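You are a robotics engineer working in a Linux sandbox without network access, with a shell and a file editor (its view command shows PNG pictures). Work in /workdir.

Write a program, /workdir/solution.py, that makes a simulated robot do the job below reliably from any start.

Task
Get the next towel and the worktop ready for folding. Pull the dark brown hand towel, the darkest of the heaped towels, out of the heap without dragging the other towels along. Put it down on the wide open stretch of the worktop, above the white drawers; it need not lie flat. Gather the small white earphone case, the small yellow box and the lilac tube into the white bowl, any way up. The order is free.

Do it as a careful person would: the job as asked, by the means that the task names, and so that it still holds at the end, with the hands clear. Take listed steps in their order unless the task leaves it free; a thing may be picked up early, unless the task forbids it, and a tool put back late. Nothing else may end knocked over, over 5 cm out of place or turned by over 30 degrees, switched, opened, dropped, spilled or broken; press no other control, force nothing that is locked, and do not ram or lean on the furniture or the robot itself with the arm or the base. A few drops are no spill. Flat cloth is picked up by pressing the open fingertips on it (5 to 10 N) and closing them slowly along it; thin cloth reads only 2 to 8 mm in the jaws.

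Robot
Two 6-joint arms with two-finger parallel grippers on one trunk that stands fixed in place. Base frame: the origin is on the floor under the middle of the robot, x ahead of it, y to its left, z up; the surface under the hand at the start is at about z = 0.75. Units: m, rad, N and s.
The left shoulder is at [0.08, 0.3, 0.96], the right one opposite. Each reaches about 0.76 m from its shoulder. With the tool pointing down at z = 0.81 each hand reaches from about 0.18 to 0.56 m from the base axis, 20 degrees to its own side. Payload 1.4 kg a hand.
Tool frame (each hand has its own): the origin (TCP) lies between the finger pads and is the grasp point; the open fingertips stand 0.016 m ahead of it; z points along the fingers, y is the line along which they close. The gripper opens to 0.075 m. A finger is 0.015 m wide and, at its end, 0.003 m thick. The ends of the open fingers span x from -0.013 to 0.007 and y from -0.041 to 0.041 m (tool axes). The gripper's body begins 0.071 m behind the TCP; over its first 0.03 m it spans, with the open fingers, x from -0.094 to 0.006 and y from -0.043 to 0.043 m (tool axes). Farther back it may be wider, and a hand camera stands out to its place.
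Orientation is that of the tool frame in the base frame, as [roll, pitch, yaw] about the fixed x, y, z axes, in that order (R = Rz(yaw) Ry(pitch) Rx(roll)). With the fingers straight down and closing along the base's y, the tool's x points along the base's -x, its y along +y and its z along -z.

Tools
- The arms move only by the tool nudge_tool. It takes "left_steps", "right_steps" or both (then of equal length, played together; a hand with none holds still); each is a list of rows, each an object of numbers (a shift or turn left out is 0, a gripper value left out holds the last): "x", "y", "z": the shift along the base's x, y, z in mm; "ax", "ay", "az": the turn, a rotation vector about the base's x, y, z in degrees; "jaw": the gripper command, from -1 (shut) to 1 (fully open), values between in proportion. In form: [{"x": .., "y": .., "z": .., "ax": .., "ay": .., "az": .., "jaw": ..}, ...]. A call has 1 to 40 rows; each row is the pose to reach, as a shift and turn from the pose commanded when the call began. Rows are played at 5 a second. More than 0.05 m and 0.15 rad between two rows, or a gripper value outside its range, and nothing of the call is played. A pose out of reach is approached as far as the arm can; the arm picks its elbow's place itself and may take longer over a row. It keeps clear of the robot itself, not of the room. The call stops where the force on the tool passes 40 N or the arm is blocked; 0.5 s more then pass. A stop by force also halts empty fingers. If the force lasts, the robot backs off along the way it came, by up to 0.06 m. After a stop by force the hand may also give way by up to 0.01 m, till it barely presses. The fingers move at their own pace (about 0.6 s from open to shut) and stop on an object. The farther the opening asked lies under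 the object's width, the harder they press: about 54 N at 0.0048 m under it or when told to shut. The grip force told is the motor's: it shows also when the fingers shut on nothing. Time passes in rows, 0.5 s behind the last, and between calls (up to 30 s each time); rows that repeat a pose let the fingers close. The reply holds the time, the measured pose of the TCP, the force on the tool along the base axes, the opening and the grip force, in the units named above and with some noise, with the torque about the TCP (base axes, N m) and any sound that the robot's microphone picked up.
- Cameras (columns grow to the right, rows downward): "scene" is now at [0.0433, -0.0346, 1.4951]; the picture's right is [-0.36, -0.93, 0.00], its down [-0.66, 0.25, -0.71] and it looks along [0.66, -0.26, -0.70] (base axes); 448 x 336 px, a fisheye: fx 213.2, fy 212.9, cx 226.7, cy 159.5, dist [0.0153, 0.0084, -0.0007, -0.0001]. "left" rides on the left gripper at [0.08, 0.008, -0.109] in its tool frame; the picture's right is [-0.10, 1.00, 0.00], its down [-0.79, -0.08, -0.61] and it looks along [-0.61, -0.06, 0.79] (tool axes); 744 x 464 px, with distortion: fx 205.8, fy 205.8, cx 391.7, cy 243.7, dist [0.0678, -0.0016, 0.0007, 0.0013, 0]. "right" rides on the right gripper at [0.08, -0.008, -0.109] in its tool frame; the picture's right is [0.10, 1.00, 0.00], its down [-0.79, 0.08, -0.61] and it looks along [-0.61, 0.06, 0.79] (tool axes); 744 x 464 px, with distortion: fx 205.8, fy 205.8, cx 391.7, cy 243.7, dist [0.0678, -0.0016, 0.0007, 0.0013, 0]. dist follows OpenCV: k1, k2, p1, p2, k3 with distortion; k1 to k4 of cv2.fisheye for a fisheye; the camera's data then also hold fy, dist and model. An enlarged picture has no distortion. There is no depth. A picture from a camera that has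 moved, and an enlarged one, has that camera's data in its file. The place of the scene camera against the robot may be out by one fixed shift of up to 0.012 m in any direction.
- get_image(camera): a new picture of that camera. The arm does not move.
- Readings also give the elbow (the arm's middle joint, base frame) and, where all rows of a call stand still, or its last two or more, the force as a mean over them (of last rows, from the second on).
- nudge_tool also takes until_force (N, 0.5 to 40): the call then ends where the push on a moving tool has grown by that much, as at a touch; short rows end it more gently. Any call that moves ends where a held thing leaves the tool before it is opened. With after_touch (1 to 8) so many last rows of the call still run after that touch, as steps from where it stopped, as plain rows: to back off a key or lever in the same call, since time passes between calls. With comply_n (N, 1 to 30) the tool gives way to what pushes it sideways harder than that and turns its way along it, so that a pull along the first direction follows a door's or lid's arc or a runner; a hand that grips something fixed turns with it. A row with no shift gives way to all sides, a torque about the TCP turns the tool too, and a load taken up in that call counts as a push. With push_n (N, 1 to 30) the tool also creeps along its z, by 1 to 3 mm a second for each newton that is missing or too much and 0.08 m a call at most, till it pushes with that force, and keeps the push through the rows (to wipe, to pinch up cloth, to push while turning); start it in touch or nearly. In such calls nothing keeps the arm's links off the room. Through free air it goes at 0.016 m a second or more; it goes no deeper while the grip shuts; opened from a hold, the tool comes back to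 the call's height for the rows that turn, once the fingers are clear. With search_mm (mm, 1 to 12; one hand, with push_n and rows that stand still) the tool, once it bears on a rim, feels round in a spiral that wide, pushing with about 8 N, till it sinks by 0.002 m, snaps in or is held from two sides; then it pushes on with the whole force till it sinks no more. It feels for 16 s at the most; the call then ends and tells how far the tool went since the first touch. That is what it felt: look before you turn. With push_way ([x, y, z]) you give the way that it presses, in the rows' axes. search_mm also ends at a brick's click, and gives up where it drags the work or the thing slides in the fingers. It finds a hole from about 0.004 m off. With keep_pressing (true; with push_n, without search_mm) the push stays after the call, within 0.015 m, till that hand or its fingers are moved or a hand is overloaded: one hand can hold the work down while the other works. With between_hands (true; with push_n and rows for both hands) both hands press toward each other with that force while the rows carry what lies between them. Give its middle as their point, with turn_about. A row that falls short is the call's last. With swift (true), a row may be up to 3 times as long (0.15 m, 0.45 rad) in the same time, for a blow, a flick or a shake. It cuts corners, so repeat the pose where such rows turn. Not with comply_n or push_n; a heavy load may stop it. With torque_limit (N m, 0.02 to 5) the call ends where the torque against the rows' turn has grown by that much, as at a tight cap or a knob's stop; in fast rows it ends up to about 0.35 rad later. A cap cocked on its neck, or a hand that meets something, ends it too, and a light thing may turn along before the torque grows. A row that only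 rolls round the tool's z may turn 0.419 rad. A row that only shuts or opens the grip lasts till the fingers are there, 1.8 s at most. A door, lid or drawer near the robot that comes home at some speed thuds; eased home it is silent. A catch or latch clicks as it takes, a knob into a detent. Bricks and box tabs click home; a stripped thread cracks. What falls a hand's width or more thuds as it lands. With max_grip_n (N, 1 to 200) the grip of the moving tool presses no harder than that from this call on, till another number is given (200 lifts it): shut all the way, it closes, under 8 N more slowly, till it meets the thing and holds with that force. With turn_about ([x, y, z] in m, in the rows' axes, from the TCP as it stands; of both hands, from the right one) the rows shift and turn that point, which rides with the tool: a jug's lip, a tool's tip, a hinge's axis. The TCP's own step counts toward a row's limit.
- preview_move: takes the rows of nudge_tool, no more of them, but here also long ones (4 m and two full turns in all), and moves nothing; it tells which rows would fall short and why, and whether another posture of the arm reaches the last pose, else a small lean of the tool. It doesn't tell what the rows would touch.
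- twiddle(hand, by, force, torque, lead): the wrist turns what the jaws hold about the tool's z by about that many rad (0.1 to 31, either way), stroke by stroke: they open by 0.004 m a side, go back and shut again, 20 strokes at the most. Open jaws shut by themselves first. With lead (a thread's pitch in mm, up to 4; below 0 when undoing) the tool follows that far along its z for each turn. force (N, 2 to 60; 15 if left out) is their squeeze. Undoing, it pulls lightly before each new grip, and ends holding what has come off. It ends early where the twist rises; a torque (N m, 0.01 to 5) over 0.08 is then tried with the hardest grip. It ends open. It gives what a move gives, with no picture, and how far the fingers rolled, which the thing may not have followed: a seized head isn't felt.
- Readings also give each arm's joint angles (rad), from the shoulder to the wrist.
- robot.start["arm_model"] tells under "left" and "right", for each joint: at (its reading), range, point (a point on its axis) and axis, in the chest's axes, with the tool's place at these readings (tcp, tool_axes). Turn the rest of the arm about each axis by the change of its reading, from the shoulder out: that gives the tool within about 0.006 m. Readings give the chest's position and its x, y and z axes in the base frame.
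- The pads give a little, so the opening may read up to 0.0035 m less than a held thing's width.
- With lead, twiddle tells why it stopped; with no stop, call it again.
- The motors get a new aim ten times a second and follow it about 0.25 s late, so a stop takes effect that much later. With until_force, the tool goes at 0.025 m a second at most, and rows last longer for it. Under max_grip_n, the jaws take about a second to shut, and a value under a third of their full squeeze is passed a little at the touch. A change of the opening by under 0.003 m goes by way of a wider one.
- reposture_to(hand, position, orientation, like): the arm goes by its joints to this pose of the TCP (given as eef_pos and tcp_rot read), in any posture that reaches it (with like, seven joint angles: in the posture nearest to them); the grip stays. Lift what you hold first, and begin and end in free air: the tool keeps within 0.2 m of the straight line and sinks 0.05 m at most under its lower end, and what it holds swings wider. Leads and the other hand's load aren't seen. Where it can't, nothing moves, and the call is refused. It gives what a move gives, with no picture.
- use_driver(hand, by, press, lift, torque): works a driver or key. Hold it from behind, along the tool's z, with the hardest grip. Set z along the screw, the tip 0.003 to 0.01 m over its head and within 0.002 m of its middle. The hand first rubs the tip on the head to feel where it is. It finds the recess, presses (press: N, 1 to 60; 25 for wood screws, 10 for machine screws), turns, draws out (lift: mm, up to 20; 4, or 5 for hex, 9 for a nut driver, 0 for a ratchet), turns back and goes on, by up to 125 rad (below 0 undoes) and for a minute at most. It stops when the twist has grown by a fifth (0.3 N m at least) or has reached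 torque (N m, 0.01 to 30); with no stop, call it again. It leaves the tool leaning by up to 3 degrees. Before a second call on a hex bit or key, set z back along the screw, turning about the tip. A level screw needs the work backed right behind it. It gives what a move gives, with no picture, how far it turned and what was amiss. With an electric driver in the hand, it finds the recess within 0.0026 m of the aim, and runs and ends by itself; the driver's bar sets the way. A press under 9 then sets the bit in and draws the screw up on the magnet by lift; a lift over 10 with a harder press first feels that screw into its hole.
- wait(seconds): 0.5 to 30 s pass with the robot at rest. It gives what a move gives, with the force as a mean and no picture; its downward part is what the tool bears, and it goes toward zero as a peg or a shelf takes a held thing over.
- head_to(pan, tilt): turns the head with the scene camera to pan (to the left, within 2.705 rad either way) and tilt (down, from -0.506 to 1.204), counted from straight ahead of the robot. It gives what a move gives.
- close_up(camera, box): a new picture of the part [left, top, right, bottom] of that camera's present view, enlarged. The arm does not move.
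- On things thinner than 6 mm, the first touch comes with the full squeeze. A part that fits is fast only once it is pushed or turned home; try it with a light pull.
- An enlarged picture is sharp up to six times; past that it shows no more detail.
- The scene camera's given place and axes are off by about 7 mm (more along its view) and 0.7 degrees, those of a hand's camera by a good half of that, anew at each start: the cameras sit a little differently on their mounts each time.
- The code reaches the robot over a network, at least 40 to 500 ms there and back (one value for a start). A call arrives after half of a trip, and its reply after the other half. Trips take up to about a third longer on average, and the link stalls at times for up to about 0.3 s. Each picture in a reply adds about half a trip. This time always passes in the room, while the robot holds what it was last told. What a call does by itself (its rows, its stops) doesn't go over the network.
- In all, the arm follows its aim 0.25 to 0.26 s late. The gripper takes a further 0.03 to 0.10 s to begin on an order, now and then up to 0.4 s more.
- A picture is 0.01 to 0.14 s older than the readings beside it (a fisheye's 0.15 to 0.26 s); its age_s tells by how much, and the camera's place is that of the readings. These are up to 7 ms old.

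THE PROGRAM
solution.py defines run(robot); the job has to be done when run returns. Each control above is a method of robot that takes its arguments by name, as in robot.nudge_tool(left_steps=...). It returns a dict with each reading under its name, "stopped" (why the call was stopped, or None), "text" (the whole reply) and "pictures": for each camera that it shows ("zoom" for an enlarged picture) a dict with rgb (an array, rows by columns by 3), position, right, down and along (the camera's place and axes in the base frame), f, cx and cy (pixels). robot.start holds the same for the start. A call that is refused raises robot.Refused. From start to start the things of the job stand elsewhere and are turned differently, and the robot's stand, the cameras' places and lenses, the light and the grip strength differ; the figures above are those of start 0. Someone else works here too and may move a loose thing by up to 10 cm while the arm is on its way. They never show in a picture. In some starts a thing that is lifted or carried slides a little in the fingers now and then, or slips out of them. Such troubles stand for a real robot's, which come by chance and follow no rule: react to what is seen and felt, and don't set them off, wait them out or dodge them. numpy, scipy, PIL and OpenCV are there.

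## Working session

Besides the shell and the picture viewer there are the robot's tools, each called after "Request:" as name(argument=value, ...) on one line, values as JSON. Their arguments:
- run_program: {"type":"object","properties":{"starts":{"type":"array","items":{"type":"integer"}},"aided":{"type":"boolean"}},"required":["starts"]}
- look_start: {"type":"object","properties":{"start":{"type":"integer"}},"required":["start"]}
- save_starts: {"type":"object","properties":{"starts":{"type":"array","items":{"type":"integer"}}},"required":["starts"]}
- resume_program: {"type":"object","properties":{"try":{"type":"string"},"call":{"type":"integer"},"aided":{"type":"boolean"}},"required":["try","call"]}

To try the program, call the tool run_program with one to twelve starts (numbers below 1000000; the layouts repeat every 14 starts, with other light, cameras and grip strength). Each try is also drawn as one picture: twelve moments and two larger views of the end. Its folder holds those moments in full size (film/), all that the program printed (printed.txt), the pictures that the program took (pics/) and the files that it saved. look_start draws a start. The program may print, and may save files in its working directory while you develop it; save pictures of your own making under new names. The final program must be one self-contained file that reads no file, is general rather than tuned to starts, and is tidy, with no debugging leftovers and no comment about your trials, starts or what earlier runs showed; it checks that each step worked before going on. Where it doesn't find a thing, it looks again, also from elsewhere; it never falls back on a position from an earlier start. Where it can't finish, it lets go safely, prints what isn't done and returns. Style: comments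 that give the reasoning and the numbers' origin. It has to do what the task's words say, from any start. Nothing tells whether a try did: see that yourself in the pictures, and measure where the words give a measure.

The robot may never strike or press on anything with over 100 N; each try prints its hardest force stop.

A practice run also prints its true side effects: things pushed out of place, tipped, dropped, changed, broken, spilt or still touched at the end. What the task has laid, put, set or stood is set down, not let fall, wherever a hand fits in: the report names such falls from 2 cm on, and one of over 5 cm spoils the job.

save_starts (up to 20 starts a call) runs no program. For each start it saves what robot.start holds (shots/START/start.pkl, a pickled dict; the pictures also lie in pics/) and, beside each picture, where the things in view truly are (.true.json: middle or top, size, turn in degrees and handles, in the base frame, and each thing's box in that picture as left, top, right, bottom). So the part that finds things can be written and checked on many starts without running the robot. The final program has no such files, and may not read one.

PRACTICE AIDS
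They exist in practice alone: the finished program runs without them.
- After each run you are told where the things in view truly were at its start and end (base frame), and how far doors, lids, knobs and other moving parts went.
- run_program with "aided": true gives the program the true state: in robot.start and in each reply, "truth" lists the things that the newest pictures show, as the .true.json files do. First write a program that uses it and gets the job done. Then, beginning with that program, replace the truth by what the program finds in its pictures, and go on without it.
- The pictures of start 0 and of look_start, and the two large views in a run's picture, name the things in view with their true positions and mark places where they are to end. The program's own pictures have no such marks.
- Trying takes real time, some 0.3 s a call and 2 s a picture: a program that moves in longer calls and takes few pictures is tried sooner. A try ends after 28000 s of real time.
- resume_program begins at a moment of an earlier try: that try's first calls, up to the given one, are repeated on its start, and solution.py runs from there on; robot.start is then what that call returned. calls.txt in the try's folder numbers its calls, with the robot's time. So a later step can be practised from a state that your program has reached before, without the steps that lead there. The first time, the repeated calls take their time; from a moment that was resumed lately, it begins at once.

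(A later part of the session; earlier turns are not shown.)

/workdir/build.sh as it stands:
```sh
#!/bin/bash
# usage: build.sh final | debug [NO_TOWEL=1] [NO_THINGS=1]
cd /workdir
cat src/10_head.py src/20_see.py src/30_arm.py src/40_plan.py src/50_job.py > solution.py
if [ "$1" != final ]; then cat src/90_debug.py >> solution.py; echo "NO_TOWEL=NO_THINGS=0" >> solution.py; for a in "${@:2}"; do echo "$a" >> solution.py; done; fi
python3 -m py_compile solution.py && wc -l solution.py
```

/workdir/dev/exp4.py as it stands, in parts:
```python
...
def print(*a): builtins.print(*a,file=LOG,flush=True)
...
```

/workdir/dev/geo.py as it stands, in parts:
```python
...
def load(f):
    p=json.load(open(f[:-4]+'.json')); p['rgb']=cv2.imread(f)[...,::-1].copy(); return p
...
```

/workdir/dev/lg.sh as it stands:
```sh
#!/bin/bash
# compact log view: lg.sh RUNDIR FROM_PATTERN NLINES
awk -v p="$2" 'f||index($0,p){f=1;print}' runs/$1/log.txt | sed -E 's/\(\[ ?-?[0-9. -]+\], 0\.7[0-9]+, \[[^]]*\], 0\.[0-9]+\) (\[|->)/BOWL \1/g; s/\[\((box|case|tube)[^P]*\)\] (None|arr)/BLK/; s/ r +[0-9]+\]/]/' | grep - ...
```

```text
truly, at the end (base frame, m): dark brown hand towel middle [0.595, -0.359, 0.783], its own corners [[0.764, -0.243, 0.754], [0.539, -0.354, 0.753], [0.558, -0.473, 0.753], [0.717, -0.361, 0.754]], 20% lying open; folding top top [0.643, -0.276, 0.75], turned -135.0 degrees; white earphone case middle [0.573, -0.012, 0.783], turned 148.0 degrees; white bowl middle [0.556, 0.001, 0.781], turned -138.0 degrees; yellow plaster box middle [0.553, 0.03, 0.774], turned 96.0 degrees; lilac hand cream tube middle [0.531, 0.001, 0.786], turned 122.0 degrees; black brush case middle [-0.107, -0.614, 0.788], turned -135.0 degrees; clear box lid middle [-0.166, -0.666, 0.833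], turned to -0.0 degrees (shut 0.0, open 100.0); grey make-up box middle [-0.153, -0.659, 0.786], turned -135.0 degrees; slate grey hand towel middle [0.25, -0.69, 0.804], its own corners [[0.401, -0.748, 0.816], [0.121, -0.541, 0.735], [0.051, -0.67, 0.819], [0.273, -0.904, 0.753]], 26% lying open; clear storage box middle [-0.165, -0.667, 0.79], turned -135.0 degrees; dark mauve bath towel middle [0.223, -0.754, 0.783], its own corners [[0.485, -0.739, 0.754], [-0.001, -0.757, 0.753], [0.014, -0.664, 0.808], [0.45, -0.678, 0.825]], 12% lying open; face towel carton middle [-0.206, -0.716, 0.789], turned -135.0 degrees; mauve grey bath towel middle [0.196, -0.848, 0.815], its own corners [[0.446, -0.789, 0.755], [-0.024, -0.707, 0.811], [-0.04, -0.791, 0.814], [0.45, -0.81, 0.832]], 13% lying open; black hair clip middle [-0.116, -0.873, 0.758], turned -151.0 degrees; black lipstick middle [0.099, -0.97, 0.825], turned -35.0 degrees
truly, parts that move: top white drawer unit drawer slides from 0 (shut) to 475 (open) mm: 0 at the start, 0 to 0 on the way, 0 at the end; clear box lid turns from 0 (shut) to 100 (open) degrees: -0 at the start, -0 to -0 on the way, -0 at the end; pale blue case lid turns from 0 (shut) to 100 (open) degrees: -0 at the start, -0 to -0 on the way, -0 at the end; second white drawer unit drawer slides from 0 (shut) to 475 (open) mm: -0 at the start, -0 to -0 on the way, -0 at the end; third white drawer unit drawer slides from 0 (shut) to 475 (open) mm: 0 at the start, 0 to 0 on the way, 0 at the end; trolley castor turns from 0 (shut) to 360 (open) degrees: 0 at the start, 0 to 0 on the way, 0 at the end; trolley wheel turns from 0 (shut) to 360 (open) degrees: 0 at the start, 0 to 0 on the way, 0 at the end; right white cupboard door turns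 from 0 (shut) to 108 (open) degrees: 0 at the start, 0 to 0 on the way, 0 at the end
Done.

start 213: the program ran to its end; ended at 170 s after 132 calls; force stops 0; side effects: none; picture: runs/027_start213/film.png
truly, at the start (base frame, m): dark brown hand towel middle [0.309, -0.735, 0.763], its own corners [[0.274, -0.887, 0.753], [0.143, -0.615, 0.754], [0.143, -0.685, 0.754], [0.241, -0.89, 0.759]], 27% lying open; folding top top [0.573, -0.276, 0.75], turned -135.0 degrees; white earphone case middle [0.366, -0.054, 0.763], turned 166.0 degrees; white bowl middle [0.508, 0.107, 0.781], turned 44.0 degrees; yellow plaster box middle [0.327, -0.172, 0.763], turned 78.0 degrees; lilac hand cream tube middle [0.487, -0.203, 0.758], turned 178.0 degrees; top white drawer unit drawer middle [0.353, -0.24, 0.639], slid to 0.0 (shut 0.0, open 0.475)
truly, at the end (base frame, m): dark brown hand towel middle [0.639, -0.309, 0.781], its own corners [[0.717, -0.288, 0.753], [0.549, -0.335, 0.753], [0.591, -0.333, 0.76], [0.725, -0.379, 0.754]], 20% lying open; folding top top [0.573, -0.276, 0.75], turned -135.0 degrees; white earphone case middle [0.503, 0.118, 0.77], turned -173.0 degrees; white bowl middle [0.508, 0.107, 0.781], turned 44.0 degrees; yellow plaster box middle [0.52, 0.082, 0.774], turned 109.0 degrees; lilac hand cream tube middle [0.481, 0.11, 0.792], turned 126.0 degrees; slate grey hand towel middle [0.179, -0.689, 0.804], its own corners [[0.329, -0.746, 0.816], [0.05, -0.541, 0.734], [-0.02, -0.67, 0.819], [0.203, -0.903, 0.753]], 26% lying open; dark mauve bath towel middle [0.152, -0.753, 0.783], its own corners [[0.414, -0.731, 0.754], [-0.071, -0.757, 0.753], [-0.057, -0.664, 0.808], [0.376, -0.676, 0.827]], 12%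 lying open; black brush case middle [-0.178, -0.614, 0.788], turned -135.0 degrees; clear box lid middle [-0.237, -0.666, 0.833], turned to -0.0 degrees (shut 0.0, open 100.0); mauve grey bath towel middle [0.125, -0.847, 0.815], its own corners [[0.375, -0.787, 0.755], [-0.094, -0.708, 0.811], [-0.111, -0.791, 0.814], [0.378, -0.808, 0.829]], 13% lying open; grey make-up box middle [-0.223, -0.659, 0.786], turned -135.0 degrees; clear storage box middle [-0.235, -0.667, 0.79], turned -135.0 degrees; face towel carton middle [-0.276, -0.716, 0.789], turned -135.0 degrees; black lipstick middle [0.028, -0.97, 0.825], turned -35.0 degrees; black hair clip middle [-0.187, -0.873, 0.758], turned -151.0 degrees
truly, parts that move: top white drawer unit drawer slides from 0 (shut) to 475 (open) mm: 0 at the start, 0 to 0 on the way, 0 at the end; clear box lid turns from 0 (shut) to 100 (open) degrees: -0 at the start, -0 to -0 on the way, -0 at the end; second white drawer unit drawer slides from 0 (shut) to 475 (open) mm: -0 at the start, -0 to -0 on the way, -0 at the end; trolley castor turns from 0 (shut) to 360 (open) degrees: 0 at the start, 0 to 0 on the way, 0 at the end; trolley wheel turns from 0 (shut) to 360 (open) degrees: 0 at the start, 0 to 0 on the way, 0 at the end; right white cupboard door turns from 0 (shut) to 108 (open) degrees: 0 at the start, 0 to 0 on the way, 0 at the end; third white drawer unit drawer slides from 0 (shut) to 475 (open) mm: 0 at the start, 0 to 0 on the way, 0 at the end; left arm of the rose gold glasses turns from 0 (shut) to 90 (open) degrees: 0.5 at the start, 0.5 to 0.8 on the way, 0.8 at the end
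Done.
```

```bash
cd /workdir && python3 - <<'E'
import json,glob
d=json.load(open(sorted(glob.glob('shots/0/pics/*scene*.true.json'))[0]))
d=d if isinstance(d,list) else d.get('things',d)
for t in d:
    if 'folding' in t['name'] or 'drawer' in t['name']: print(t)
E
for s in 114 200 201 203 204 205 207 208 209 210 211 213; do echo -n "$s "; grep choose_spot runs/027_start$s/log.txt | cut -c16-; done
```

```text
{'name': 'folding top', 'top': [0.644, -0.276, 0.75], 'size': [0.76, 0.66], 'yaw': -135.0}
{'name': 'top white drawer unit drawer', 'centre': [0.424, -0.24, 0.639], 'handles': [[0.249, -0.065, 0.654]], 'moves': 'slides', 'axis': [-0.71, 0.71, 0.0], 'now': 0.0, 'shut_open': [0.0, 0.475], 'box': [193, 263, 237, 282]}
114  choose_spot  right -> [ 0.605 -0.35 ]
200  choose_spot  right -> [ 0.605 -0.005]
201  choose_spot  right -> [ 0.58 -0.36]
203  choose_spot  right -> [ 0.615 -0.345]
204  choose_spot  right -> [ 0.62 -0.35]
205  choose_spot  right -> [ 0.605 -0.33 ]
207  choose_spot  right -> [ 0.615 -0.4  ]
208  choose_spot  right -> [ 0.615 -0.28 ]
209  choose_spot  right -> [ 0.585 -0.355]
210  choose_spot  right -> [ 0.57  -0.325]
211  choose_spot  right -> [ 0.585 -0.355]
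213  choose_spot  right -> [ 0.615 -0.31 ]
```

View /workdir/runs/027_start207/film.png

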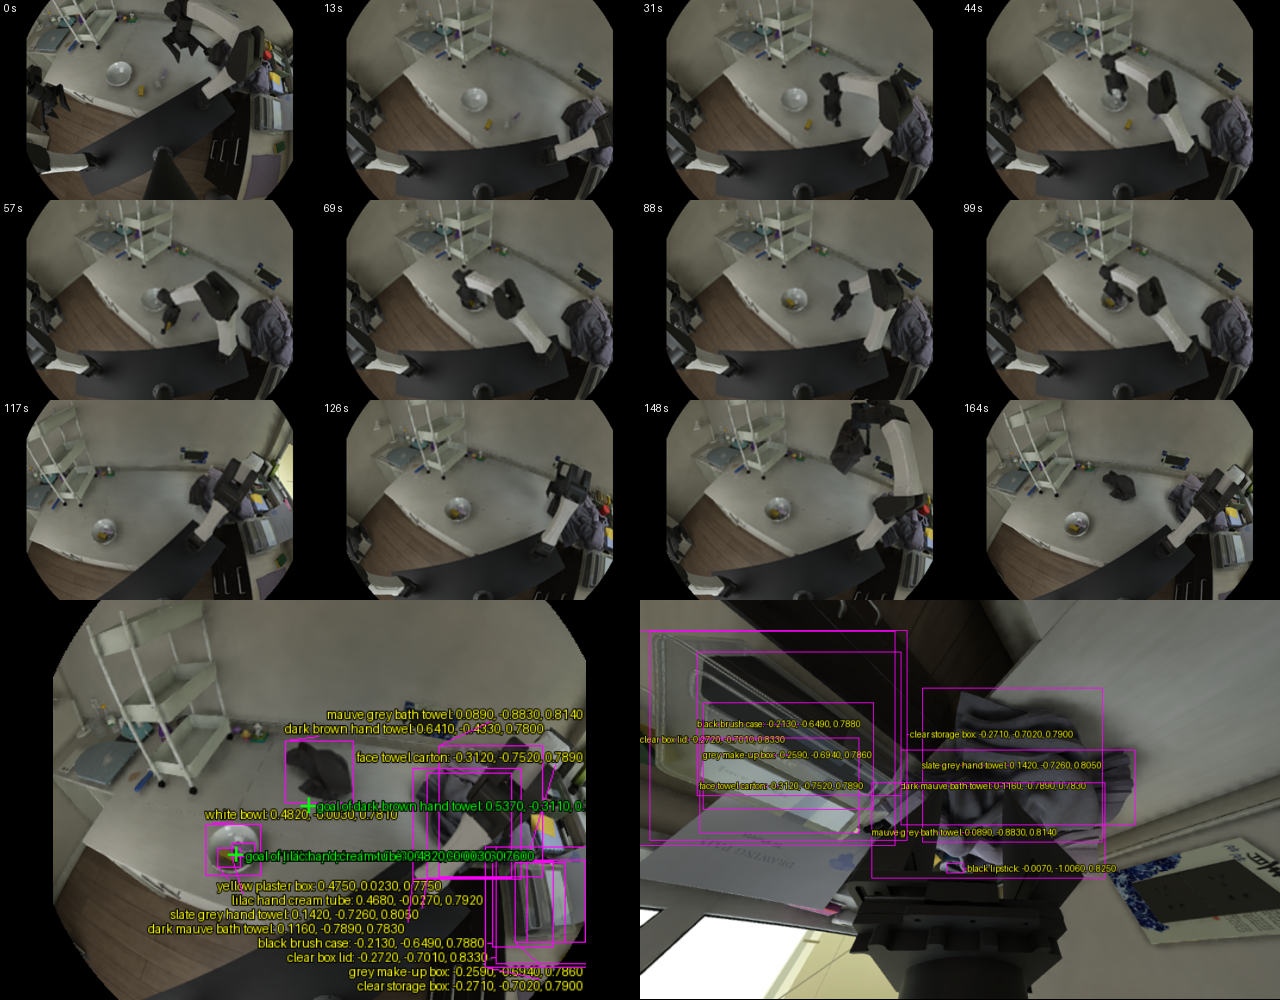

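```bash
cd /workdir && dev/lg.sh 027_start208 "find_bowl" 130 | grep -v "pic box\|pic tube\|plan_grasp\|plan_rel" | awk '/held thing/{f=1} f' | head -34 | cut -c1-170; python3 dev/rel.py runs/027_* ; for s in 114 200 201 203 204 205 207 208 209 210 211 213; do echo -n "$s hems "; grep find_hem runs/027_start$s/log.txt | sed -E 's/.*-> //' | tr '\n' ' '; echo; done
```

```text
[  27.1] #19 left 6 rows at [ 0.388 -0.125  0.879] w 0.007 g 0.0 F [-6.5, 6.9, -2.2] stopped in row 6 (left hand): the held thing left the tool; the commanded pose is now
[  27.1]       TRUTH white earphone case [0.384, -0.101, 0.763] yaw 76.0 tilt 0
[  28.6] #20 wait {'seconds': 1}
[  32.9] #22 left 18 rows at [0.236 0.448 1.017] w 0.0 g 0.0 F [2.5, 2.0, 2.5]  
[  34.0] find_bowl pic [0.35 0.  ] 0.500 -> ([0.528 0.157], 0.750, [-0.002 -0.001], 0.917)
[  34.0] find_thing pic case [0.35 0.  ] 0.500 BOWL -> ([ 0.392 -0.101], 1.361, 1.100)
[  38.3] #25 right 1 rows at [ 0.039 -0.597  1.022] w 0.0651 g 0.1 F [-0.4, 0.2, 0.1]  
[  43.0] #27 right 20 rows at [ 0.431 -0.287  0.923] w 0.0651 g 0.0 F [2.1, 0.1, 1.1]  
[  44.9] #29 right 6 rows at [ 0.397 -0.101  0.895] w 0.0651 g 0.1 F [1.3, 0.4, 0.6]  
[  44.9] find_thing pic case [ 0.392 -0.101] 0.130 BOWL -> ([ 0.382 -0.094], 1.361, 1.057)
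[  46.6] #31 right 1 rows at [ 0.397 -0.1    0.893] w 0.053 g 0.1 F [0.8, 1.1, 0.8]  
[  48.4] #33 right 5 rows at [ 0.382 -0.093  0.821] w 0.053 g 0.2 F [-1.2, -0.3, 2.5]  
[  48.4]       TRUTH white earphone case [0.315, -0.161, 0.763] yaw 76.0 tilt 0
[  48.4] find_thing pic case [ 0.382 -0.094] 0.040 -> None
[  50.2] #37 right 3 rows at [ 0.36  -0.107  0.877] w 0.053 g 0.0 F [0.3, 0.1, -3.5]  
[  51.1] #39 right 1 rows at [ 0.378 -0.094  0.884] w 0.053 g 0.1 F [-4.9, -2.8, -0.6]  
[  51.1] find_thing pic case [ 0.382 -0.094] 0.130 BOWL -> None
[  56.3] #42 right 20 rows at [ 0.192 -0.589  0.978] w 0.053 g 0.1 F [1.0, -0.9, -1.8]  
[  58.2] #44 right 6 rows at [ 0.035 -0.598  1.009] w 0.053 g 0.0 F [-0.5, -1.4, -0.4]  
[  59.3] find_bowl pic [0.35 0.  ] 0.500 -> ([0.528 0.157], 0.750, [-0.002  0.001], 0.915)
[  59.3] find_thing pic case [0.35 0.  ] 0.500 BOWL -> ([ 0.319 -0.164], 1.309, 1.089)
[  65.1] #47 left 1 rows at [0.235 0.447 1.016] w 0.0647 g 0.0 F [-0.2, 0.0, -0.7]  
[  69.8] #49 left 20 rows at [ 0.368 -0.107  0.905] w 0.0647 g 0.0 F [1.9, -2.3, 1.2]  
[  70.9] #51 left 2 rows at [ 0.321 -0.163  0.89 ] w 0.0647 g 0.2 F [0.5, 0.6, 0.1]  
[  70.9] find_thing pic case [ 0.319 -0.164] 0.130 BOWL -> ([ 0.303 -0.196], 1.257, 1.023)
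[  72.8] #54 left 1 rows at [ 0.304 -0.197  0.891] w 0.0647 g 0.1 F [0.9, -1.0, 0.9]  
[  72.8] find_thing pic case [ 0.303 -0.196] 0.130 BOWL -> ([ 0.302 -0.195], 1.309, 1.101)
[  75.1] #57 left 5 rows at [ 0.303 -0.197  0.821] w 0.0647 g 0.0 F [3.4, -4.8, 0.3]  
[  75.1] find_thing pic case [ 0.302 -0.195] 0.040 -> ([ 0.3   -0.194], 1.257, 1.072)
[  77.9] #60 left 9 rows at [ 0.302 -0.196  0.779] w 0.0647 g 0.0 F [-0.8, 0.4, 4.1]  
[  77.9] find_thing pic case [ 0.3   -0.194] 0.040 -> ([ 0.3   -0.184], 1.309, 0.842)
[  77.9] straddle  left case -> ((P([ 0.3   -0.194  0.767] lean 30 hd -108), [0. 0. 1.], 4.398, case, 0.065, 0.432), -0.011)
[  81.0] #62 left 3 rows at [ 0.305 -0.2    0.779] w 0.0312 g 18.9 F [-6.3, 9.9, 3.1]  
[  81.0]       TRUTH white earphone case [0.319, -0.162, 0.763] yaw 79.0 tilt 0
027_start114 case r l24 z46 +7 held 25/11 end 24/15 | box l l0 z36 +9 held 23/11 end 23/11 | tube r l20 z54 +6 held 42/12 end 42/12
027_start200 case l l0 z23 +4 held 20/0 end 20/0 | box l l0 z38 +4 held 23/10 end 23/10 | tube l l12 z49 +-1 held 45/2 end 45/2
027_start201 case r l24 z41 +6 held 23/6 end 23/5 | box l l8 z36 +13 held 23/5 end 23/5 | tube r l20 z58 +9 held 46/4 end 46/9
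027_start203 case r l32 z34 +9 held 20/0 end 20/0 | box l l12 z35 +7 held 25/19 end 24/21 | tube r l28 z54 +4 held 40/13 end 40/13
027_start204 case r l12 z32 +6 held 20/0 end 20/0 | box l l8 z38 +11 held 25/15 end 25/15 | tube r l12 z51 +17 held 42/0 end 42/0
027_start205 case r l20 z34 +6 held 20/0 end 20/0 | box l l8 z35 +6 held 25/14 end 26/15 | tube l l32 z58 +14 held 42/0 end 42/0
027_start207 case r l12 z28 +5 held 23/8 end 20/0 | box r l12 z29 +6 held 25/13 end 25/13 | tube r l4 z48 +3 held 42/3 end 42/3
027_start208 case l l32 z37 +12 held 20/0 end 20/0 | box l l4 z36 +2 held 25/18 end 25/18 | tube r l40 z56 +8 held 43/20 end 42/0
027_start209 case l l8 z29 +6 held 24/12 end 24/13 | box r l24 z32 +8 held 25/8 end 24/9 | tube r l20 z47 +6 held 43/9 end 43/9
027_start210 case r l44 z32 +8 held 20/0 end 20/0 | box r l44 z38 +8 held 26/12 end 26/12 | tube r l40 z52 +13 held 41/18 end 41/18
027_start211 case r l28 z35 +9 held 33/90 end 33/90 | box r l36 z43 +6 held 26/20 end 24/21 | tube r l32 z57 +3 held 38/30 end 36/25
027_start213 case l l4 z28 +5 held 20/0 end 20/0 | box r l32 z42 +2 held 25/17 end 24/18 | tube r l28 z51 +4 held 43/13 end 43/13
114 hems ([ 0.315 -0.641], 2.188, 3.416) ([ 0.305 -0.653], 2.152, 4.378) ([ 0.304 -0.651], 2.140, 4.476) 
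200 hems ([ 0.667 -0.279], 2.955, 3.420) ([ 0.674 -0.268], 3.038, 4.513) ([ 0.67  -0.271], 3.038, 4.402) 
201 hems ([ 0.3   -0.639], 2.154, 3.538) ([ 0.315 -0.669], 2.157, 4.365) ([ 0.312 -0.672], 2.200, 4.486) 
203 hems ([ 0.378 -0.641], 2.162, 3.499) ([ 0.395 -0.651], 2.144, 4.413) ([ 0.389 -0.651], 2.181, 4.493) 
204 hems ([ 0.336 -0.598], 2.154, 3.434) ([ 0.353 -0.612], 2.208, 4.372) ([ 0.349 -0.611], 2.230, 4.428) 
205 hems ([ 0.35  -0.597], 2.160, 3.294) ([ 0.344 -0.596], 2.207, 4.471) ([ 0.344 -0.595], 2.181, 4.529) 
207 hems ([ 0.305 -0.648], 2.181, 3.466) ([ 0.309 -0.643], 2.171, 4.314) ([ 0.308 -0.643], 2.181, 4.338) 
208 hems ([ 0.341 -0.606], 2.170, 3.456) ([ 0.349 -0.607], 2.154, 4.521) ([ 0.35  -0.608], 2.171, 4.415) 
209 hems ([ 0.306 -0.64 ], 2.154, 3.360) ([ 0.312 -0.623], 2.171, 4.355) ([ 0.314 -0.631], 2.167, 4.167) 
210 hems ([ 0.415 -0.595], 2.170, 3.475) ([ 0.422 -0.606], 2.154, 4.431) ([ 0.424 -0.609], 2.161, 4.416) 
211 hems ([ 0.411 -0.616], 2.154, 3.493) ([ 0.428 -0.612], 2.151, 4.430) ([ 0.426 -0.614], 2.140, 4.418) 
213 hems ([ 0.338 -0.607], 2.154, 3.531) ([ 0.353 -0.606], 2.095, 4.478) ([ 0.351 -0.607], 2.128, 4.483) 
```

```bash
cd /workdir && ./build.sh final && awk 'length>100' solution.py; grep -n "open(\|truth\|_log\|debug" solution.py; cp solution.py dev/final_v2.py; cp -r src src_028; md5sum solution.py
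```

```text
1267 solution.py
936dc5ba204c64ff38b7f9a0a15b7af1  solution.py
```

Request:
run_program(starts=[2001,2002,2003,2004,2005,2006,2007,2008,2009,2010,2011,2012], aided=false)

```text
start 2001: the program ran to its end; ended at 193 s after 134 calls; force stops 0; side effects: none; picture: runs/028_start2001/film.png
truly, at the start (base frame, m): dark brown hand towel middle [0.274, -0.77, 0.763], its own corners [[0.238, -0.922, 0.753], [0.108, -0.651, 0.754], [0.108, -0.721, 0.754], [0.205, -0.925, 0.759]], 27% lying open; folding top top [0.537, -0.311, 0.75], turned -135.0 degrees; white earphone case middle [0.319, -0.066, 0.763], turned 61.0 degrees; white bowl middle [0.506, 0.062, 0.781], turned 69.0 degrees; yellow plaster box middle [0.308, -0.165, 0.763], turned 118.0 degrees; lilac hand cream tube middle [0.442, -0.22, 0.758], turned 7.0 degrees; top white drawer unit drawer middle [0.318, -0.275, 0.639], slid to 0.0 (shut 0.0, open 0.475)
truly, at the end (base frame, m): dark brown hand towel middle [0.609, -0.393, 0.781], its own corners [[0.685, -0.444, 0.754], [0.59, -0.292, 0.754], [0.578, -0.371, 0.753], [0.73, -0.449, 0.753]], 20% lying open; folding top top [0.537, -0.311, 0.75], turned -135.0 degrees; white earphone case middle [0.501, 0.08, 0.77], turned -163.0 degrees; white bowl middle [0.506, 0.063, 0.781], turned 69.0 degrees; yellow plaster box middle [0.527, 0.05, 0.775], turned 116.0 degrees; lilac hand cream tube middle [0.474, 0.066, 0.791], turned -55.0 degrees; slate grey hand towel middle [0.142, -0.726, 0.805], its own corners [[0.291, -0.783, 0.817], [0.015, -0.576, 0.734], [-0.055, -0.705, 0.819], [0.167, -0.939, 0.753]], 26% lying open; dark mauve bath towel middle [0.115, -0.789, 0.783], its own corners [[0.372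, -0.758, 0.754], [-0.107, -0.792, 0.753], [-0.092, -0.699, 0.808], [0.336, -0.71, 0.829]], 12% lying open; black brush case middle [-0.213, -0.649, 0.788], turned -135.0 degrees; mauve grey bath towel middle [0.089, -0.883, 0.814], its own corners [[0.337, -0.821, 0.754], [-0.13, -0.743, 0.811], [-0.147, -0.826, 0.814], [0.342, -0.842, 0.83]], 13% lying open; clear box lid middle [-0.272, -0.701, 0.833], turned to -0.0 degrees (shut 0.0, open 100.0); grey make-up box middle [-0.259, -0.694, 0.786], turned -135.0 degrees; clear storage box middle [-0.271, -0.702, 0.79], turned -135.0 degrees; face towel carton middle [-0.312, -0.752, 0.789], turned -135.0 degrees; black lipstick middle [-0.007, -1.006, 0.825], turned -35.0 degrees
truly, parts that move: top white drawer unit drawer slides from 0 (shut) to 475 (open) mm: 0 at the start, 0 to 0 on the way, 0 at the end; clear box lid turns from 0 (shut) to 100 (open) degrees: -0 at the start, -0 to -0 on the way, -0 at the end; second white drawer unit drawer slides from 0 (shut) to 475 (open) mm: -0 at the start, -0 to -0 on the way, -0 at the end; third white drawer unit drawer slides from 0 (shut) to 475 (open) mm: 0 at the start, 0 to 0 on the way, 0 at the end; trolley castor turns from 0 (shut) to 360 (open) degrees: 0 at the start, 0 to 0 on the way, 0 at the end; trolley wheel turns from 0 (shut) to 360 (open) degrees: 0 at the start, 0 to 0 on the way, 0 at the end; right white cupboard door turns from 0 (shut) to 108 (open) degrees: 0 at the start, 0 to 0 on the way, 0 at the end; left arm of the rose gold glasses turns from 0 (shut) to 90 (open) degrees: 0.5 at the start, 0.5 to 0.8 on the way, 0.8 at the end
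Done.

start 2002: the program ran to its end; ended at 161 s after 133 calls; force stops 0; side effects: none; picture: runs/028_start2002/film.png
truly, at the start (base frame, m): dark brown hand towel middle [0.38, -0.735, 0.763], its own corners [[0.344, -0.887, 0.753], [0.214, -0.615, 0.754], [0.214, -0.685, 0.754], [0.312, -0.89, 0.759]], 27% lying open; folding top top [0.644, -0.276, 0.75], turned -135.0 degrees; white earphone case middle [0.285, -0.19, 0.763], turned -94.0 degrees; white bowl middle [0.643, -0.007, 0.781], turned -120.0 degrees; yellow plaster box middle [0.438, -0.081, 0.763], turned 50.0 degrees; lilac hand cream tube middle [0.531, -0.249, 0.758], turned 174.0 degrees; top white drawer unit drawer middle [0.424, -0.24, 0.639], slid to 0.0 (shut 0.0, open 0.475)
truly, at the end (base frame, m): dark brown hand towel middle [0.589, -0.361, 0.782], its own corners [[0.683, -0.427, 0.754], [0.546, -0.278, 0.754], [0.531, -0.356, 0.753], [0.725, -0.426, 0.753]], 21% lying open; folding top top [0.644, -0.276, 0.75], turned -135.0 degrees; white earphone case middle [0.639, -0.019, 0.77], turned -169.0 degrees; white bowl middle [0.643, -0.007, 0.781], turned -120.0 degrees; yellow plaster box middle [0.643, 0.021, 0.775], turned 114.0 degrees; lilac hand cream tube middle [0.613, -0.014, 0.792], turned 115.0 degrees; black brush case middle [-0.107, -0.614, 0.788], turned -135.0 degrees; clear box lid middle [-0.166, -0.666, 0.833], turned to -0.0 degrees (shut 0.0, open 100.0); grey make-up box middle [-0.153, -0.659, 0.786], turned -135.0 degrees; clear storage box middle [-0.165, -0.667, 0.79], turned -135.0 degrees; slate grey hand towel middle [0.25, -0.69, 0.804], its own corners [[0.4, -0.749, 0.816], [0.121, -0.541, 0.734], [0.051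, -0.669, 0.819], [0.273, -0.904, 0.753]], 26% lying open; dark mauve bath towel middle [0.223, -0.754, 0.783], its own corners [[0.485, -0.736, 0.754], [0.0, -0.757, 0.753], [0.014, -0.663, 0.808], [0.447, -0.679, 0.828]], 12% lying open; face towel carton middle [-0.206, -0.716, 0.789], turned -135.0 degrees; mauve grey bath towel middle [0.196, -0.848, 0.815], its own corners [[0.447, -0.791, 0.754], [-0.023, -0.707, 0.811], [-0.04, -0.791, 0.814], [0.45, -0.81, 0.832]], 13% lying open; black hair clip middle [-0.116, -0.873, 0.758], turned -151.0 degrees; pale blue case lid middle [-0.053, -0.956, 0.805], turned to -0.0 degrees (shut 0.0, open 100.0)
truly, parts that move: top white drawer unit drawer slides from 0 (shut) to 475 (open) mm: 0 at the start, 0 to 0 on the way, 0 at the end; clear box lid turns from 0 (shut) to 100 (open) degrees: -0 at the start, -0 to -0 on the way, -0 at the end; pale blue case lid turns from 0 (shut) to 100 (open) degrees: -0 at the start, -0 to -0 on the way, -0 at the end; second white drawer unit drawer slides from 0 (shut) to 475 (open) mm: -0 at the start, -0 to -0 on the way, -0 at the end; third white drawer unit drawer slides from 0 (shut) to 475 (open) mm: 0 at the start, 0 to 0 on the way, 0 at the end; trolley castor turns from 0 (shut) to 360 (open) degrees: 0 at the start, 0 to 0 on the way, 0 at the end; trolley wheel turns from 0 (shut) to 360 (open) degrees: 0 at the start, 0 to 0 on the way, 0 at the end; right white cupboard door turns from 0 (shut) to 108 (open) degrees: 0 at the start, 0 to 0 on the way, 0 at the end
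Done.

start 2003: the program ran to its end; ended at 187 s after 130 calls; force stops 0; side effects: none; picture: runs/028_start2003/film.png
truly, at the start (base frame, m): dark brown hand towel middle [0.38, -0.735, 0.763], its own corners [[0.344, -0.887, 0.753], [0.214, -0.615, 0.754], [0.214, -0.685, 0.754], [0.311, -0.89, 0.759]], 27% lying open; folding top top [0.643, -0.276, 0.75], turned -135.0 degrees; white earphone case middle [0.38, -0.197, 0.763], turned 174.0 degrees; white bowl middle [0.556, 0.001, 0.781], turned -138.0 degrees; yellow plaster box middle [0.444, -0.16, 0.763], turned 71.0 degrees; lilac hand cream tube middle [0.329, -0.117, 0.758], turned 102.0 degrees; top white drawer unit drawer middle [0.424, -0.24, 0.639], slid to 0.0 (shut 0.0, open 0.475); slate grey hand towel middle [0.242, -0.699, 0.816], its own corners [[0.383, -0.777, 0.837], [0.122, -0.541, 0.735], [0.051, -0.669, 0.819], [0.264, -0.922, 0.753]], 26% lying open
truly, at the end (base frame, m): dark brown hand towel middle [0.618, -0.385, 0.786], its own corners [[0.695, -0.451, 0.755], [0.611, -0.3, 0.754], [0.515, -0.373, 0.753], [0.726, -0.449, 0.753]], 18% lying open; folding top top [0.643, -0.276, 0.75], turned -135.0 degrees; white earphone case middle [0.556, -0.016, 0.77], turned -174.0 degrees; white bowl middle [0.556, 0.001, 0.781], turned -138.0 degrees; yellow plaster box middle [0.553, 0.032, 0.776], turned 111.0 degrees; lilac hand cream tube middle [0.539, -0.017, 0.792], turned 110.0 degrees; black brush case middle [-0.107, -0.614, 0.788], turned -135.0 degrees; clear box lid middle [-0.166, -0.666, 0.833], turned to -0.0 degrees (shut 0.0, open 100.0); grey make-up box middle [-0.153, -0.659, 0.786], turned -135.0 degrees; slate grey hand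 towel middle [0.249, -0.69, 0.804], its own corners [[0.399, -0.749, 0.815], [0.12, -0.541, 0.734], [0.051, -0.669, 0.819], [0.272, -0.904, 0.753]], 26% lying open; clear storage box middle [-0.165, -0.667, 0.79], turned -135.0 degrees; dark mauve bath towel middle [0.222, -0.754, 0.783], its own corners [[0.482, -0.733, 0.754], [-0.001, -0.757, 0.753], [0.014, -0.663, 0.808], [0.446, -0.678, 0.826]], 12% lying open; face towel carton middle [-0.206, -0.716, 0.789], turned -135.0 degrees; mauve grey bath towel middle [0.195, -0.848, 0.815], its own corners [[0.446, -0.791, 0.754], [-0.024, -0.707, 0.811], [-0.041, -0.791, 0.814], [0.449, -0.81, 0.83]], 13% lying open; black hair clip middle [-0.116, -0.873, 0.758], turned -151.0 degrees; black lipstick middle [0.099, -0.97, 0.825], turned -35.0 degrees
truly, parts that move: top white drawer unit drawer slides from 0 (shut) to 475 (open) mm: 0 at the start, 0 to 0 on the way, 0 at the end; clear box lid turns from 0 (shut) to 100 (open) degrees: -0 at the start, -0 to -0 on the way, -0 at the end; pale blue case lid turns from 0 (shut) to 100 (open) degrees: -0 at the start, -0 to -0 on the way, -0 at the end; second white drawer unit drawer slides from 0 (shut) to 475 (open) mm: -0 at the start, -0 to -0 on the way, -0 at the end; third white drawer unit drawer slides from 0 (shut) to 475 (open) mm: 0 at the start, 0 to 0 on the way, 0 at the end; trolley castor turns from 0 (shut) to 360 (open) degrees: 0 at the start, 0 to 0 on the way, 0 at the end; trolley wheel turns from 0 (shut) to 360 (open) degrees: 0 at the start, 0 to 0 on the way, 0 at the end; right white cupboard door turns from 0 (shut) to 108 (open) degrees: 0 at the start, 0 to 0 on the way, 0 at the end
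Done.

start 2004: the program ran to its end; ended at 157 s after 119 calls; force stops 0; side effects: none; picture: runs/028_start2004/film.png
truly, at the start (base frame, m): dark brown hand towel middle [0.274, -0.77, 0.763], its own corners [[0.238, -0.922, 0.753], [0.108, -0.651, 0.754], [0.108, -0.721, 0.754], [0.205, -0.925, 0.759]], 27% lying open; folding top top [0.537, -0.311, 0.75], turned -135.0 degrees; white earphone case middle [0.234, -0.282, 0.763], turned -80.0 degrees; white bowl middle [0.485, 0.067, 0.781], turned 85.0 degrees; yellow plaster box middle [0.353, -0.076, 0.763], turned 140.0 degrees; lilac hand cream tube middle [0.457, -0.178, 0.758], turned 129.0 degrees; top white drawer unit drawer middle [0.318, -0.275, 0.639], slid to 0.0 (shut 0.0, open 0.475)
truly, at the end (base frame, m): dark brown hand towel middle [0.618, -0.372, 0.78], its own corners [[0.663, -0.379, 0.753], [0.648, -0.286, 0.753], [0.591, -0.361, 0.753], [0.711, -0.418, 0.753]], 19% lying open; folding top top [0.537, -0.311, 0.75], turned -135.0 degrees; white earphone case middle [0.489, 0.051, 0.77], turned 22.0 degrees; white bowl middle [0.485, 0.067, 0.781], turned 85.0 degrees; yellow plaster box middle [0.47, 0.089, 0.774], turned 133.0 degrees; lilac hand cream tube middle [0.48, 0.045, 0.792], turned 138.0 degrees; slate grey hand towel middle [0.143, -0.725, 0.804], its own corners [[0.293, -0.784, 0.817], [0.015, -0.576, 0.734], [-0.055, -0.705, 0.819], [0.166, -0.941, 0.753]], 26% lying open; dark mauve bath towel middle [0.116, -0.79, 0.783], its own corners [[0.377, -0.768, 0.754], [-0.107, -0.792, 0.753], [-0.092, -0.699, 0.808], [0.341, -0.715, 0.825]], 12% lying open; black brush case middle [-0.213, -0.649, 0.788], turned -135.0 degrees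; mauve grey bath towel middle [0.089, -0.884, 0.815], its own corners [[0.34, -0.829, 0.754], [-0.129, -0.743, 0.811], [-0.147, -0.826, 0.813], [0.343, -0.845, 0.829]], 13% lying open; clear box lid middle [-0.272, -0.701, 0.833], turned to -0.0 degrees (shut 0.0, open 100.0); grey make-up box middle [-0.259, -0.694, 0.786], turned -135.0 degrees; clear storage box middle [-0.271, -0.702, 0.79], turned -135.0 degrees
truly, parts that move: top white drawer unit drawer slides from 0 (shut) to 475 (open) mm: 0 at the start, 0 to 0 on the way, 0 at the end; clear box lid turns from 0 (shut) to 100 (open) degrees: -0 at the start, -0 to -0 on the way, -0 at the end; second white drawer unit drawer slides from 0 (shut) to 475 (open) mm: -0 at the start, -0 to -0 on the way, -0 at the end; third white drawer unit drawer slides from 0 (shut) to 475 (open) mm: 0 at the start, 0 to 0 on the way, 0 at the end; trolley castor turns from 0 (shut) to 360 (open) degrees: 0 at the start, 0 to 0 on the way, 0 at the end; trolley wheel turns from 0 (shut) to 360 (open) degrees: 0 at the start, 0 to 0 on the way, 0 at the end; right white cupboard door turns from 0 (shut) to 108 (open) degrees: 0 at the start, 0 to 0 on the way, 0 at the end; left arm of the rose gold glasses turns from 0 (shut) to 90 (open) degrees: 0.5 at the start, 0.5 to 0.8 on the way, 0.8 at the end
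Done.

start 2005: the program ran to its end; ended at 154 s after 120 calls; force stops 0; side effects: none; picture: runs/028_start2005/film.png
truly, at the start (base frame, m): dark brown hand towel middle [0.309, -0.735, 0.763], its own corners [[0.274, -0.887, 0.753], [0.143, -0.615, 0.754], [0.143, -0.685, 0.754], [0.241, -0.89, 0.759]], 27% lying open; folding top top [0.573, -0.276, 0.75], turned -135.0 degrees; white earphone case middle [0.366, -0.054, 0.763], turned 166.0 degrees; white bowl middle [0.508, 0.107, 0.781], turned 44.0 degrees; yellow plaster box middle [0.327, -0.172, 0.763], turned 78.0 degrees; lilac hand cream tube middle [0.487, -0.203, 0.758], turned 178.0 degrees; top white drawer unit drawer middle [0.353, -0.24, 0.639], slid to 0.0 (shut 0.0, open 0.475)
truly, at the end (base frame, m): dark brown hand towel middle [0.615, -0.348, 0.776], its own corners [[0.631, -0.395, 0.761], [0.614, -0.299, 0.767], [0.62, -0.304, 0.753], [0.494, -0.435, 0.754]], 23% lying open; folding top top [0.573, -0.276, 0.75], turned -135.0 degrees; white earphone case middle [0.508, 0.123, 0.77], turned -171.0 degrees; white bowl middle [0.508, 0.107, 0.781], turned 44.0 degrees; yellow plaster box middle [0.522, 0.087, 0.774], turned 106.0 degrees; lilac hand cream tube middle [0.479, 0.116, 0.791], turned 124.0 degrees; slate grey hand towel middle [0.177, -0.687, 0.804], its own corners [[0.326, -0.743, 0.815], [0.047, -0.543, 0.732], [-0.02, -0.67, 0.819], [0.202, -0.904, 0.753]], 26% lying open; dark mauve bath towel middle [0.152, -0.752, 0.783], its own corners [[0.411, -0.725, 0.754], [-0.071, -0.757, 0.753], [-0.057, -0.664, 0.808], [0.374, -0.674, 0.823]], 12% lying open; black brush case middle [-0.178, -0.614, 0.788], turned -135.0 degrees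; mauve grey bath towel middle [0.125, -0.847, 0.814], its own corners [[0.378, -0.792, 0.754], [-0.094, -0.707, 0.811], [-0.111, -0.791, 0.813], [0.378, -0.809, 0.827]], 13% lying open; clear box lid middle [-0.237, -0.666, 0.833], turned to -0.0 degrees (shut 0.0, open 100.0); grey make-up box middle [-0.223, -0.659, 0.786], turned -135.0 degrees; clear storage box middle [-0.235, -0.667, 0.79], turned -135.0 degrees; face towel carton middle [-0.276, -0.716, 0.789], turned -135.0 degrees; black lipstick middle [0.028, -0.97, 0.825], turned -35.0 degrees; black hair clip middle [-0.187, -0.873, 0.758], turned -151.0 degrees
truly, parts that move: top white drawer unit drawer slides from 0 (shut) to 475 (open) mm: 0 at the start, 0 to 0 on the way, 0 at the end; clear box lid turns from 0 (shut) to 100 (open) degrees: -0 at the start, -0 to -0 on the way, -0 at the end; second white drawer unit drawer slides from 0 (shut) to 475 (open) mm: -0 at the start, -0 to -0 on the way, -0 at the end; trolley wheel turns from 0 (shut) to 360 (open) degrees: 0 at the start, 0 to 0 on the way, 0 at the end; trolley castor turns from 0 (shut) to 360 (open) degrees: 0 at the start, 0 to 0 on the way, 0 at the end; third white drawer unit drawer slides from 0 (shut) to 475 (open) mm: 0 at the start, 0 to 0 on the way, 0 at the end; right white cupboard door turns from 0 (shut) to 108 (open) degrees: 0 at the start, 0 to 0 on the way, 0 at the end; pale blue case lid turns from 0 (shut) to 100 (open) degrees: -0 at the start, -0 to -0 on the way, -0 at the end
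Done.

start 2006: the program ran to its end; ended at 157 s after 131 calls; force stops 0; side effects: none; picture: runs/028_start2006/film.png
truly, at the start (base frame, m): dark brown hand towel middle [0.738, -0.401, 0.763], its own corners [[0.821, -0.534, 0.753], [0.536, -0.434, 0.754], [0.586, -0.484, 0.754], [0.799, -0.559, 0.759]], 27% lying open; folding top top [0.6, 0.11, 0.75], turned -90.0 degrees; white earphone case middle [0.369, 0.077, 0.763], turned -94.0 degrees; white bowl middle [0.34, 0.253, 0.781], turned -16.0 degrees; yellow plaster box middle [0.293, 0.108, 0.763], turned 79.0 degrees; lilac hand cream tube middle [0.466, 0.031, 0.758], turned 61.0 degrees; top white drawer unit drawer middle [0.419, -0.02, 0.639], slid to 0.0 (shut 0.0, open 0.475)
truly, at the end (base frame, m): dark brown hand towel middle [0.642, -0.004, 0.78], its own corners [[0.592, -0.025, 0.753], [0.545, 0.068, 0.754], [0.557, 0.002, 0.753], [0.633, -0.043, 0.753]], 18% lying open; folding top top [0.6, 0.11, 0.75], turned -90.0 degrees; white earphone case middle [0.337, 0.243, 0.77], turned 35.0 degrees; white bowl middle [0.34, 0.253, 0.781], turned -16.0 degrees; yellow plaster box middle [0.325, 0.274, 0.774], turned 125.0 degrees; lilac hand cream tube middle [0.331, 0.263, 0.796], turned 81.0 degrees; clear box lid middle [0.303, -0.738, 0.833], turned to -0.0 degrees (shut 0.0, open 100.0); black brush case middle [0.308, -0.66, 0.788], turned -90.0 degrees; lilac face cloth middle [-0.109, -0.801, 0.753], its own corners [[-0.273, -0.651, 0.753], [-0.259, -0.953, 0.753], [0.045, -0.945, 0.753], [0.031, -0.643, 0.753]], 100% lying open; grey make-up box middle [0.308, -0.724, 0.786], turned -90.0 degrees; clear storage box middle [0.305, -0.738,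 0.79], turned -90.0 degrees; sponge middle [0.1, -0.9, 0.766]; face towel carton middle [0.311, -0.802, 0.789], turned -90.0 degrees; trolley castor middle [0.557, 0.583, 0.778], turned to 0.0 degrees (shut 0.0, open 360.0); trolley wheel middle [0.552, 0.583, 0.765], turned to 0.0 degrees (shut 0.0, open 360.0)
truly, parts that move: top white drawer unit drawer slides from 0 (shut) to 475 (open) mm: 0 at the start, 0 to 0 on the way, 0 at the end; clear box lid turns from 0 (shut) to 100 (open) degrees: -0 at the start, -0 to -0 on the way, -0 at the end; trolley castor turns from 0 (shut) to 360 (open) degrees: 0 at the start, 0 to 0 on the way, 0 at the end; trolley wheel turns from 0 (shut) to 360 (open) degrees: 0 at the start, 0 to 0 on the way, 0 at the end; left arm of the rose gold glasses turns from 0 (shut) to 90 (open) degrees: 0.5 at the start, 0.5 to 0.8 on the way, 0.8 at the end; black chest top drawer slides from 0 (shut) to 280 (open) mm: 0 at the start, 0 to 0 on the way, 0 at the end
Done.

start 2007: the program ran to its end; ended at 182 s after 122 calls; force stops 0; side effects: none; picture: runs/028_start2007/film.png
truly, at the start (base frame, m): dark brown hand towel middle [0.274, -0.77, 0.763], its own corners [[0.238, -0.922, 0.753], [0.108, -0.651, 0.754], [0.108, -0.721, 0.754], [0.205, -0.925, 0.759]], 27% lying open; folding top top [0.537, -0.311, 0.75], turned -135.0 degrees; white earphone case middle [0.248, -0.134, 0.763], turned 66.0 degrees; white bowl middle [0.494, 0.084, 0.781], turned -142.0 degrees; yellow plaster box middle [0.334, -0.095, 0.763], turned 169.0 degrees; lilac hand cream tube middle [0.408, -0.261, 0.758], turned -147.0 degrees; top white drawer unit drawer middle [0.318, -0.275, 0.639], slid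 to 0.0 (shut 0.0, open 0.475)
truly, at the end (base frame, m): dark brown hand towel middle [0.632, -0.34, 0.783], its own corners [[0.74, -0.27, 0.754], [0.564, -0.323, 0.753], [0.611, -0.417, 0.754], [0.727, -0.332, 0.753]], 17% lying open; folding top top [0.537, -0.311, 0.75], turned -135.0 degrees; white earphone case middle [0.51, 0.066, 0.775], turned -176.0 degrees; white bowl middle [0.494, 0.083, 0.781], turned -143.0 degrees; yellow plaster box middle [0.489, 0.101, 0.772], turned -76.0 degrees; lilac hand cream tube middle [0.466, 0.072, 0.789], turned -31.0 degrees; slate grey hand towel middle [0.144, -0.726, 0.804], its own corners [[0.294, -0.783, 0.816], [0.015, -0.576, 0.734], [-0.055, -0.705, 0.819], [0.166, -0.941, 0.753]], 26% lying open; dark mauve bath towel middle [0.117, -0.79, 0.783], its own corners [[0.38, -0.77, 0.754], [-0.107, -0.792, 0.753], [-0.092, -0.699, 0.808], [0.343, -0.714, 0.825]], 12% lying open; black brush case middle [-0.213, -0.649, 0.788], turned -135.0 degrees; mauve grey bath towel middle [0.089, -0.884, 0.815], its own corners [[0.341, -0.829, 0.754], [-0.129, -0.743, 0.811], [-0.147, -0.826, 0.813], [0.343, -0.845, 0.83]], 13% lying open; clear box lid middle [-0.272, -0.701, 0.833], turned to -0.0 degrees (shut 0.0, open 100.0); grey make-up box middle [-0.259, -0.694, 0.786], turned -135.0 degrees; clear storage box middle [-0.271, -0.702, 0.79], turned -135.0 degrees
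truly, parts that move: top white drawer unit drawer slides from 0 (shut) to 475 (open) mm: 0 at the start, 0 to 0 on the way, 0 at the end; clear box lid turns from 0 (shut) to 100 (open) degrees: -0 at the start, -0 to -0 on the way, -0 at the end; second white drawer unit drawer slides from 0 (shut) to 475 (open) mm: -0 at the start, -0 to -0 on the way, -0 at the end; third white drawer unit drawer slides from 0 (shut) to 475 (open) mm: 0 at the start, 0 to 0 on the way, 0 at the end; trolley castor turns from 0 (shut) to 360 (open) degrees: 0 at the start, 0 to 0 on the way, 0 at the end; trolley wheel turns from 0 (shut) to 360 (open) degrees: 0 at the start, 0 to 0 on the way, 0 at the end; right white cupboard door turns from 0 (shut) to 108 (open) degrees: 0 at the start, 0 to 0 on the way, 0 at the end; left arm of the rose gold glasses turns from 0 (shut) to 90 (open) degrees: 0.5 at the start, 0.5 to 0.7 on the way, 0.7 at the end
Done.

start 2008: the program ran to its end; ended at 157 s after 129 calls; force stops 0; side effects: none; picture: runs/028_start2008/film.png
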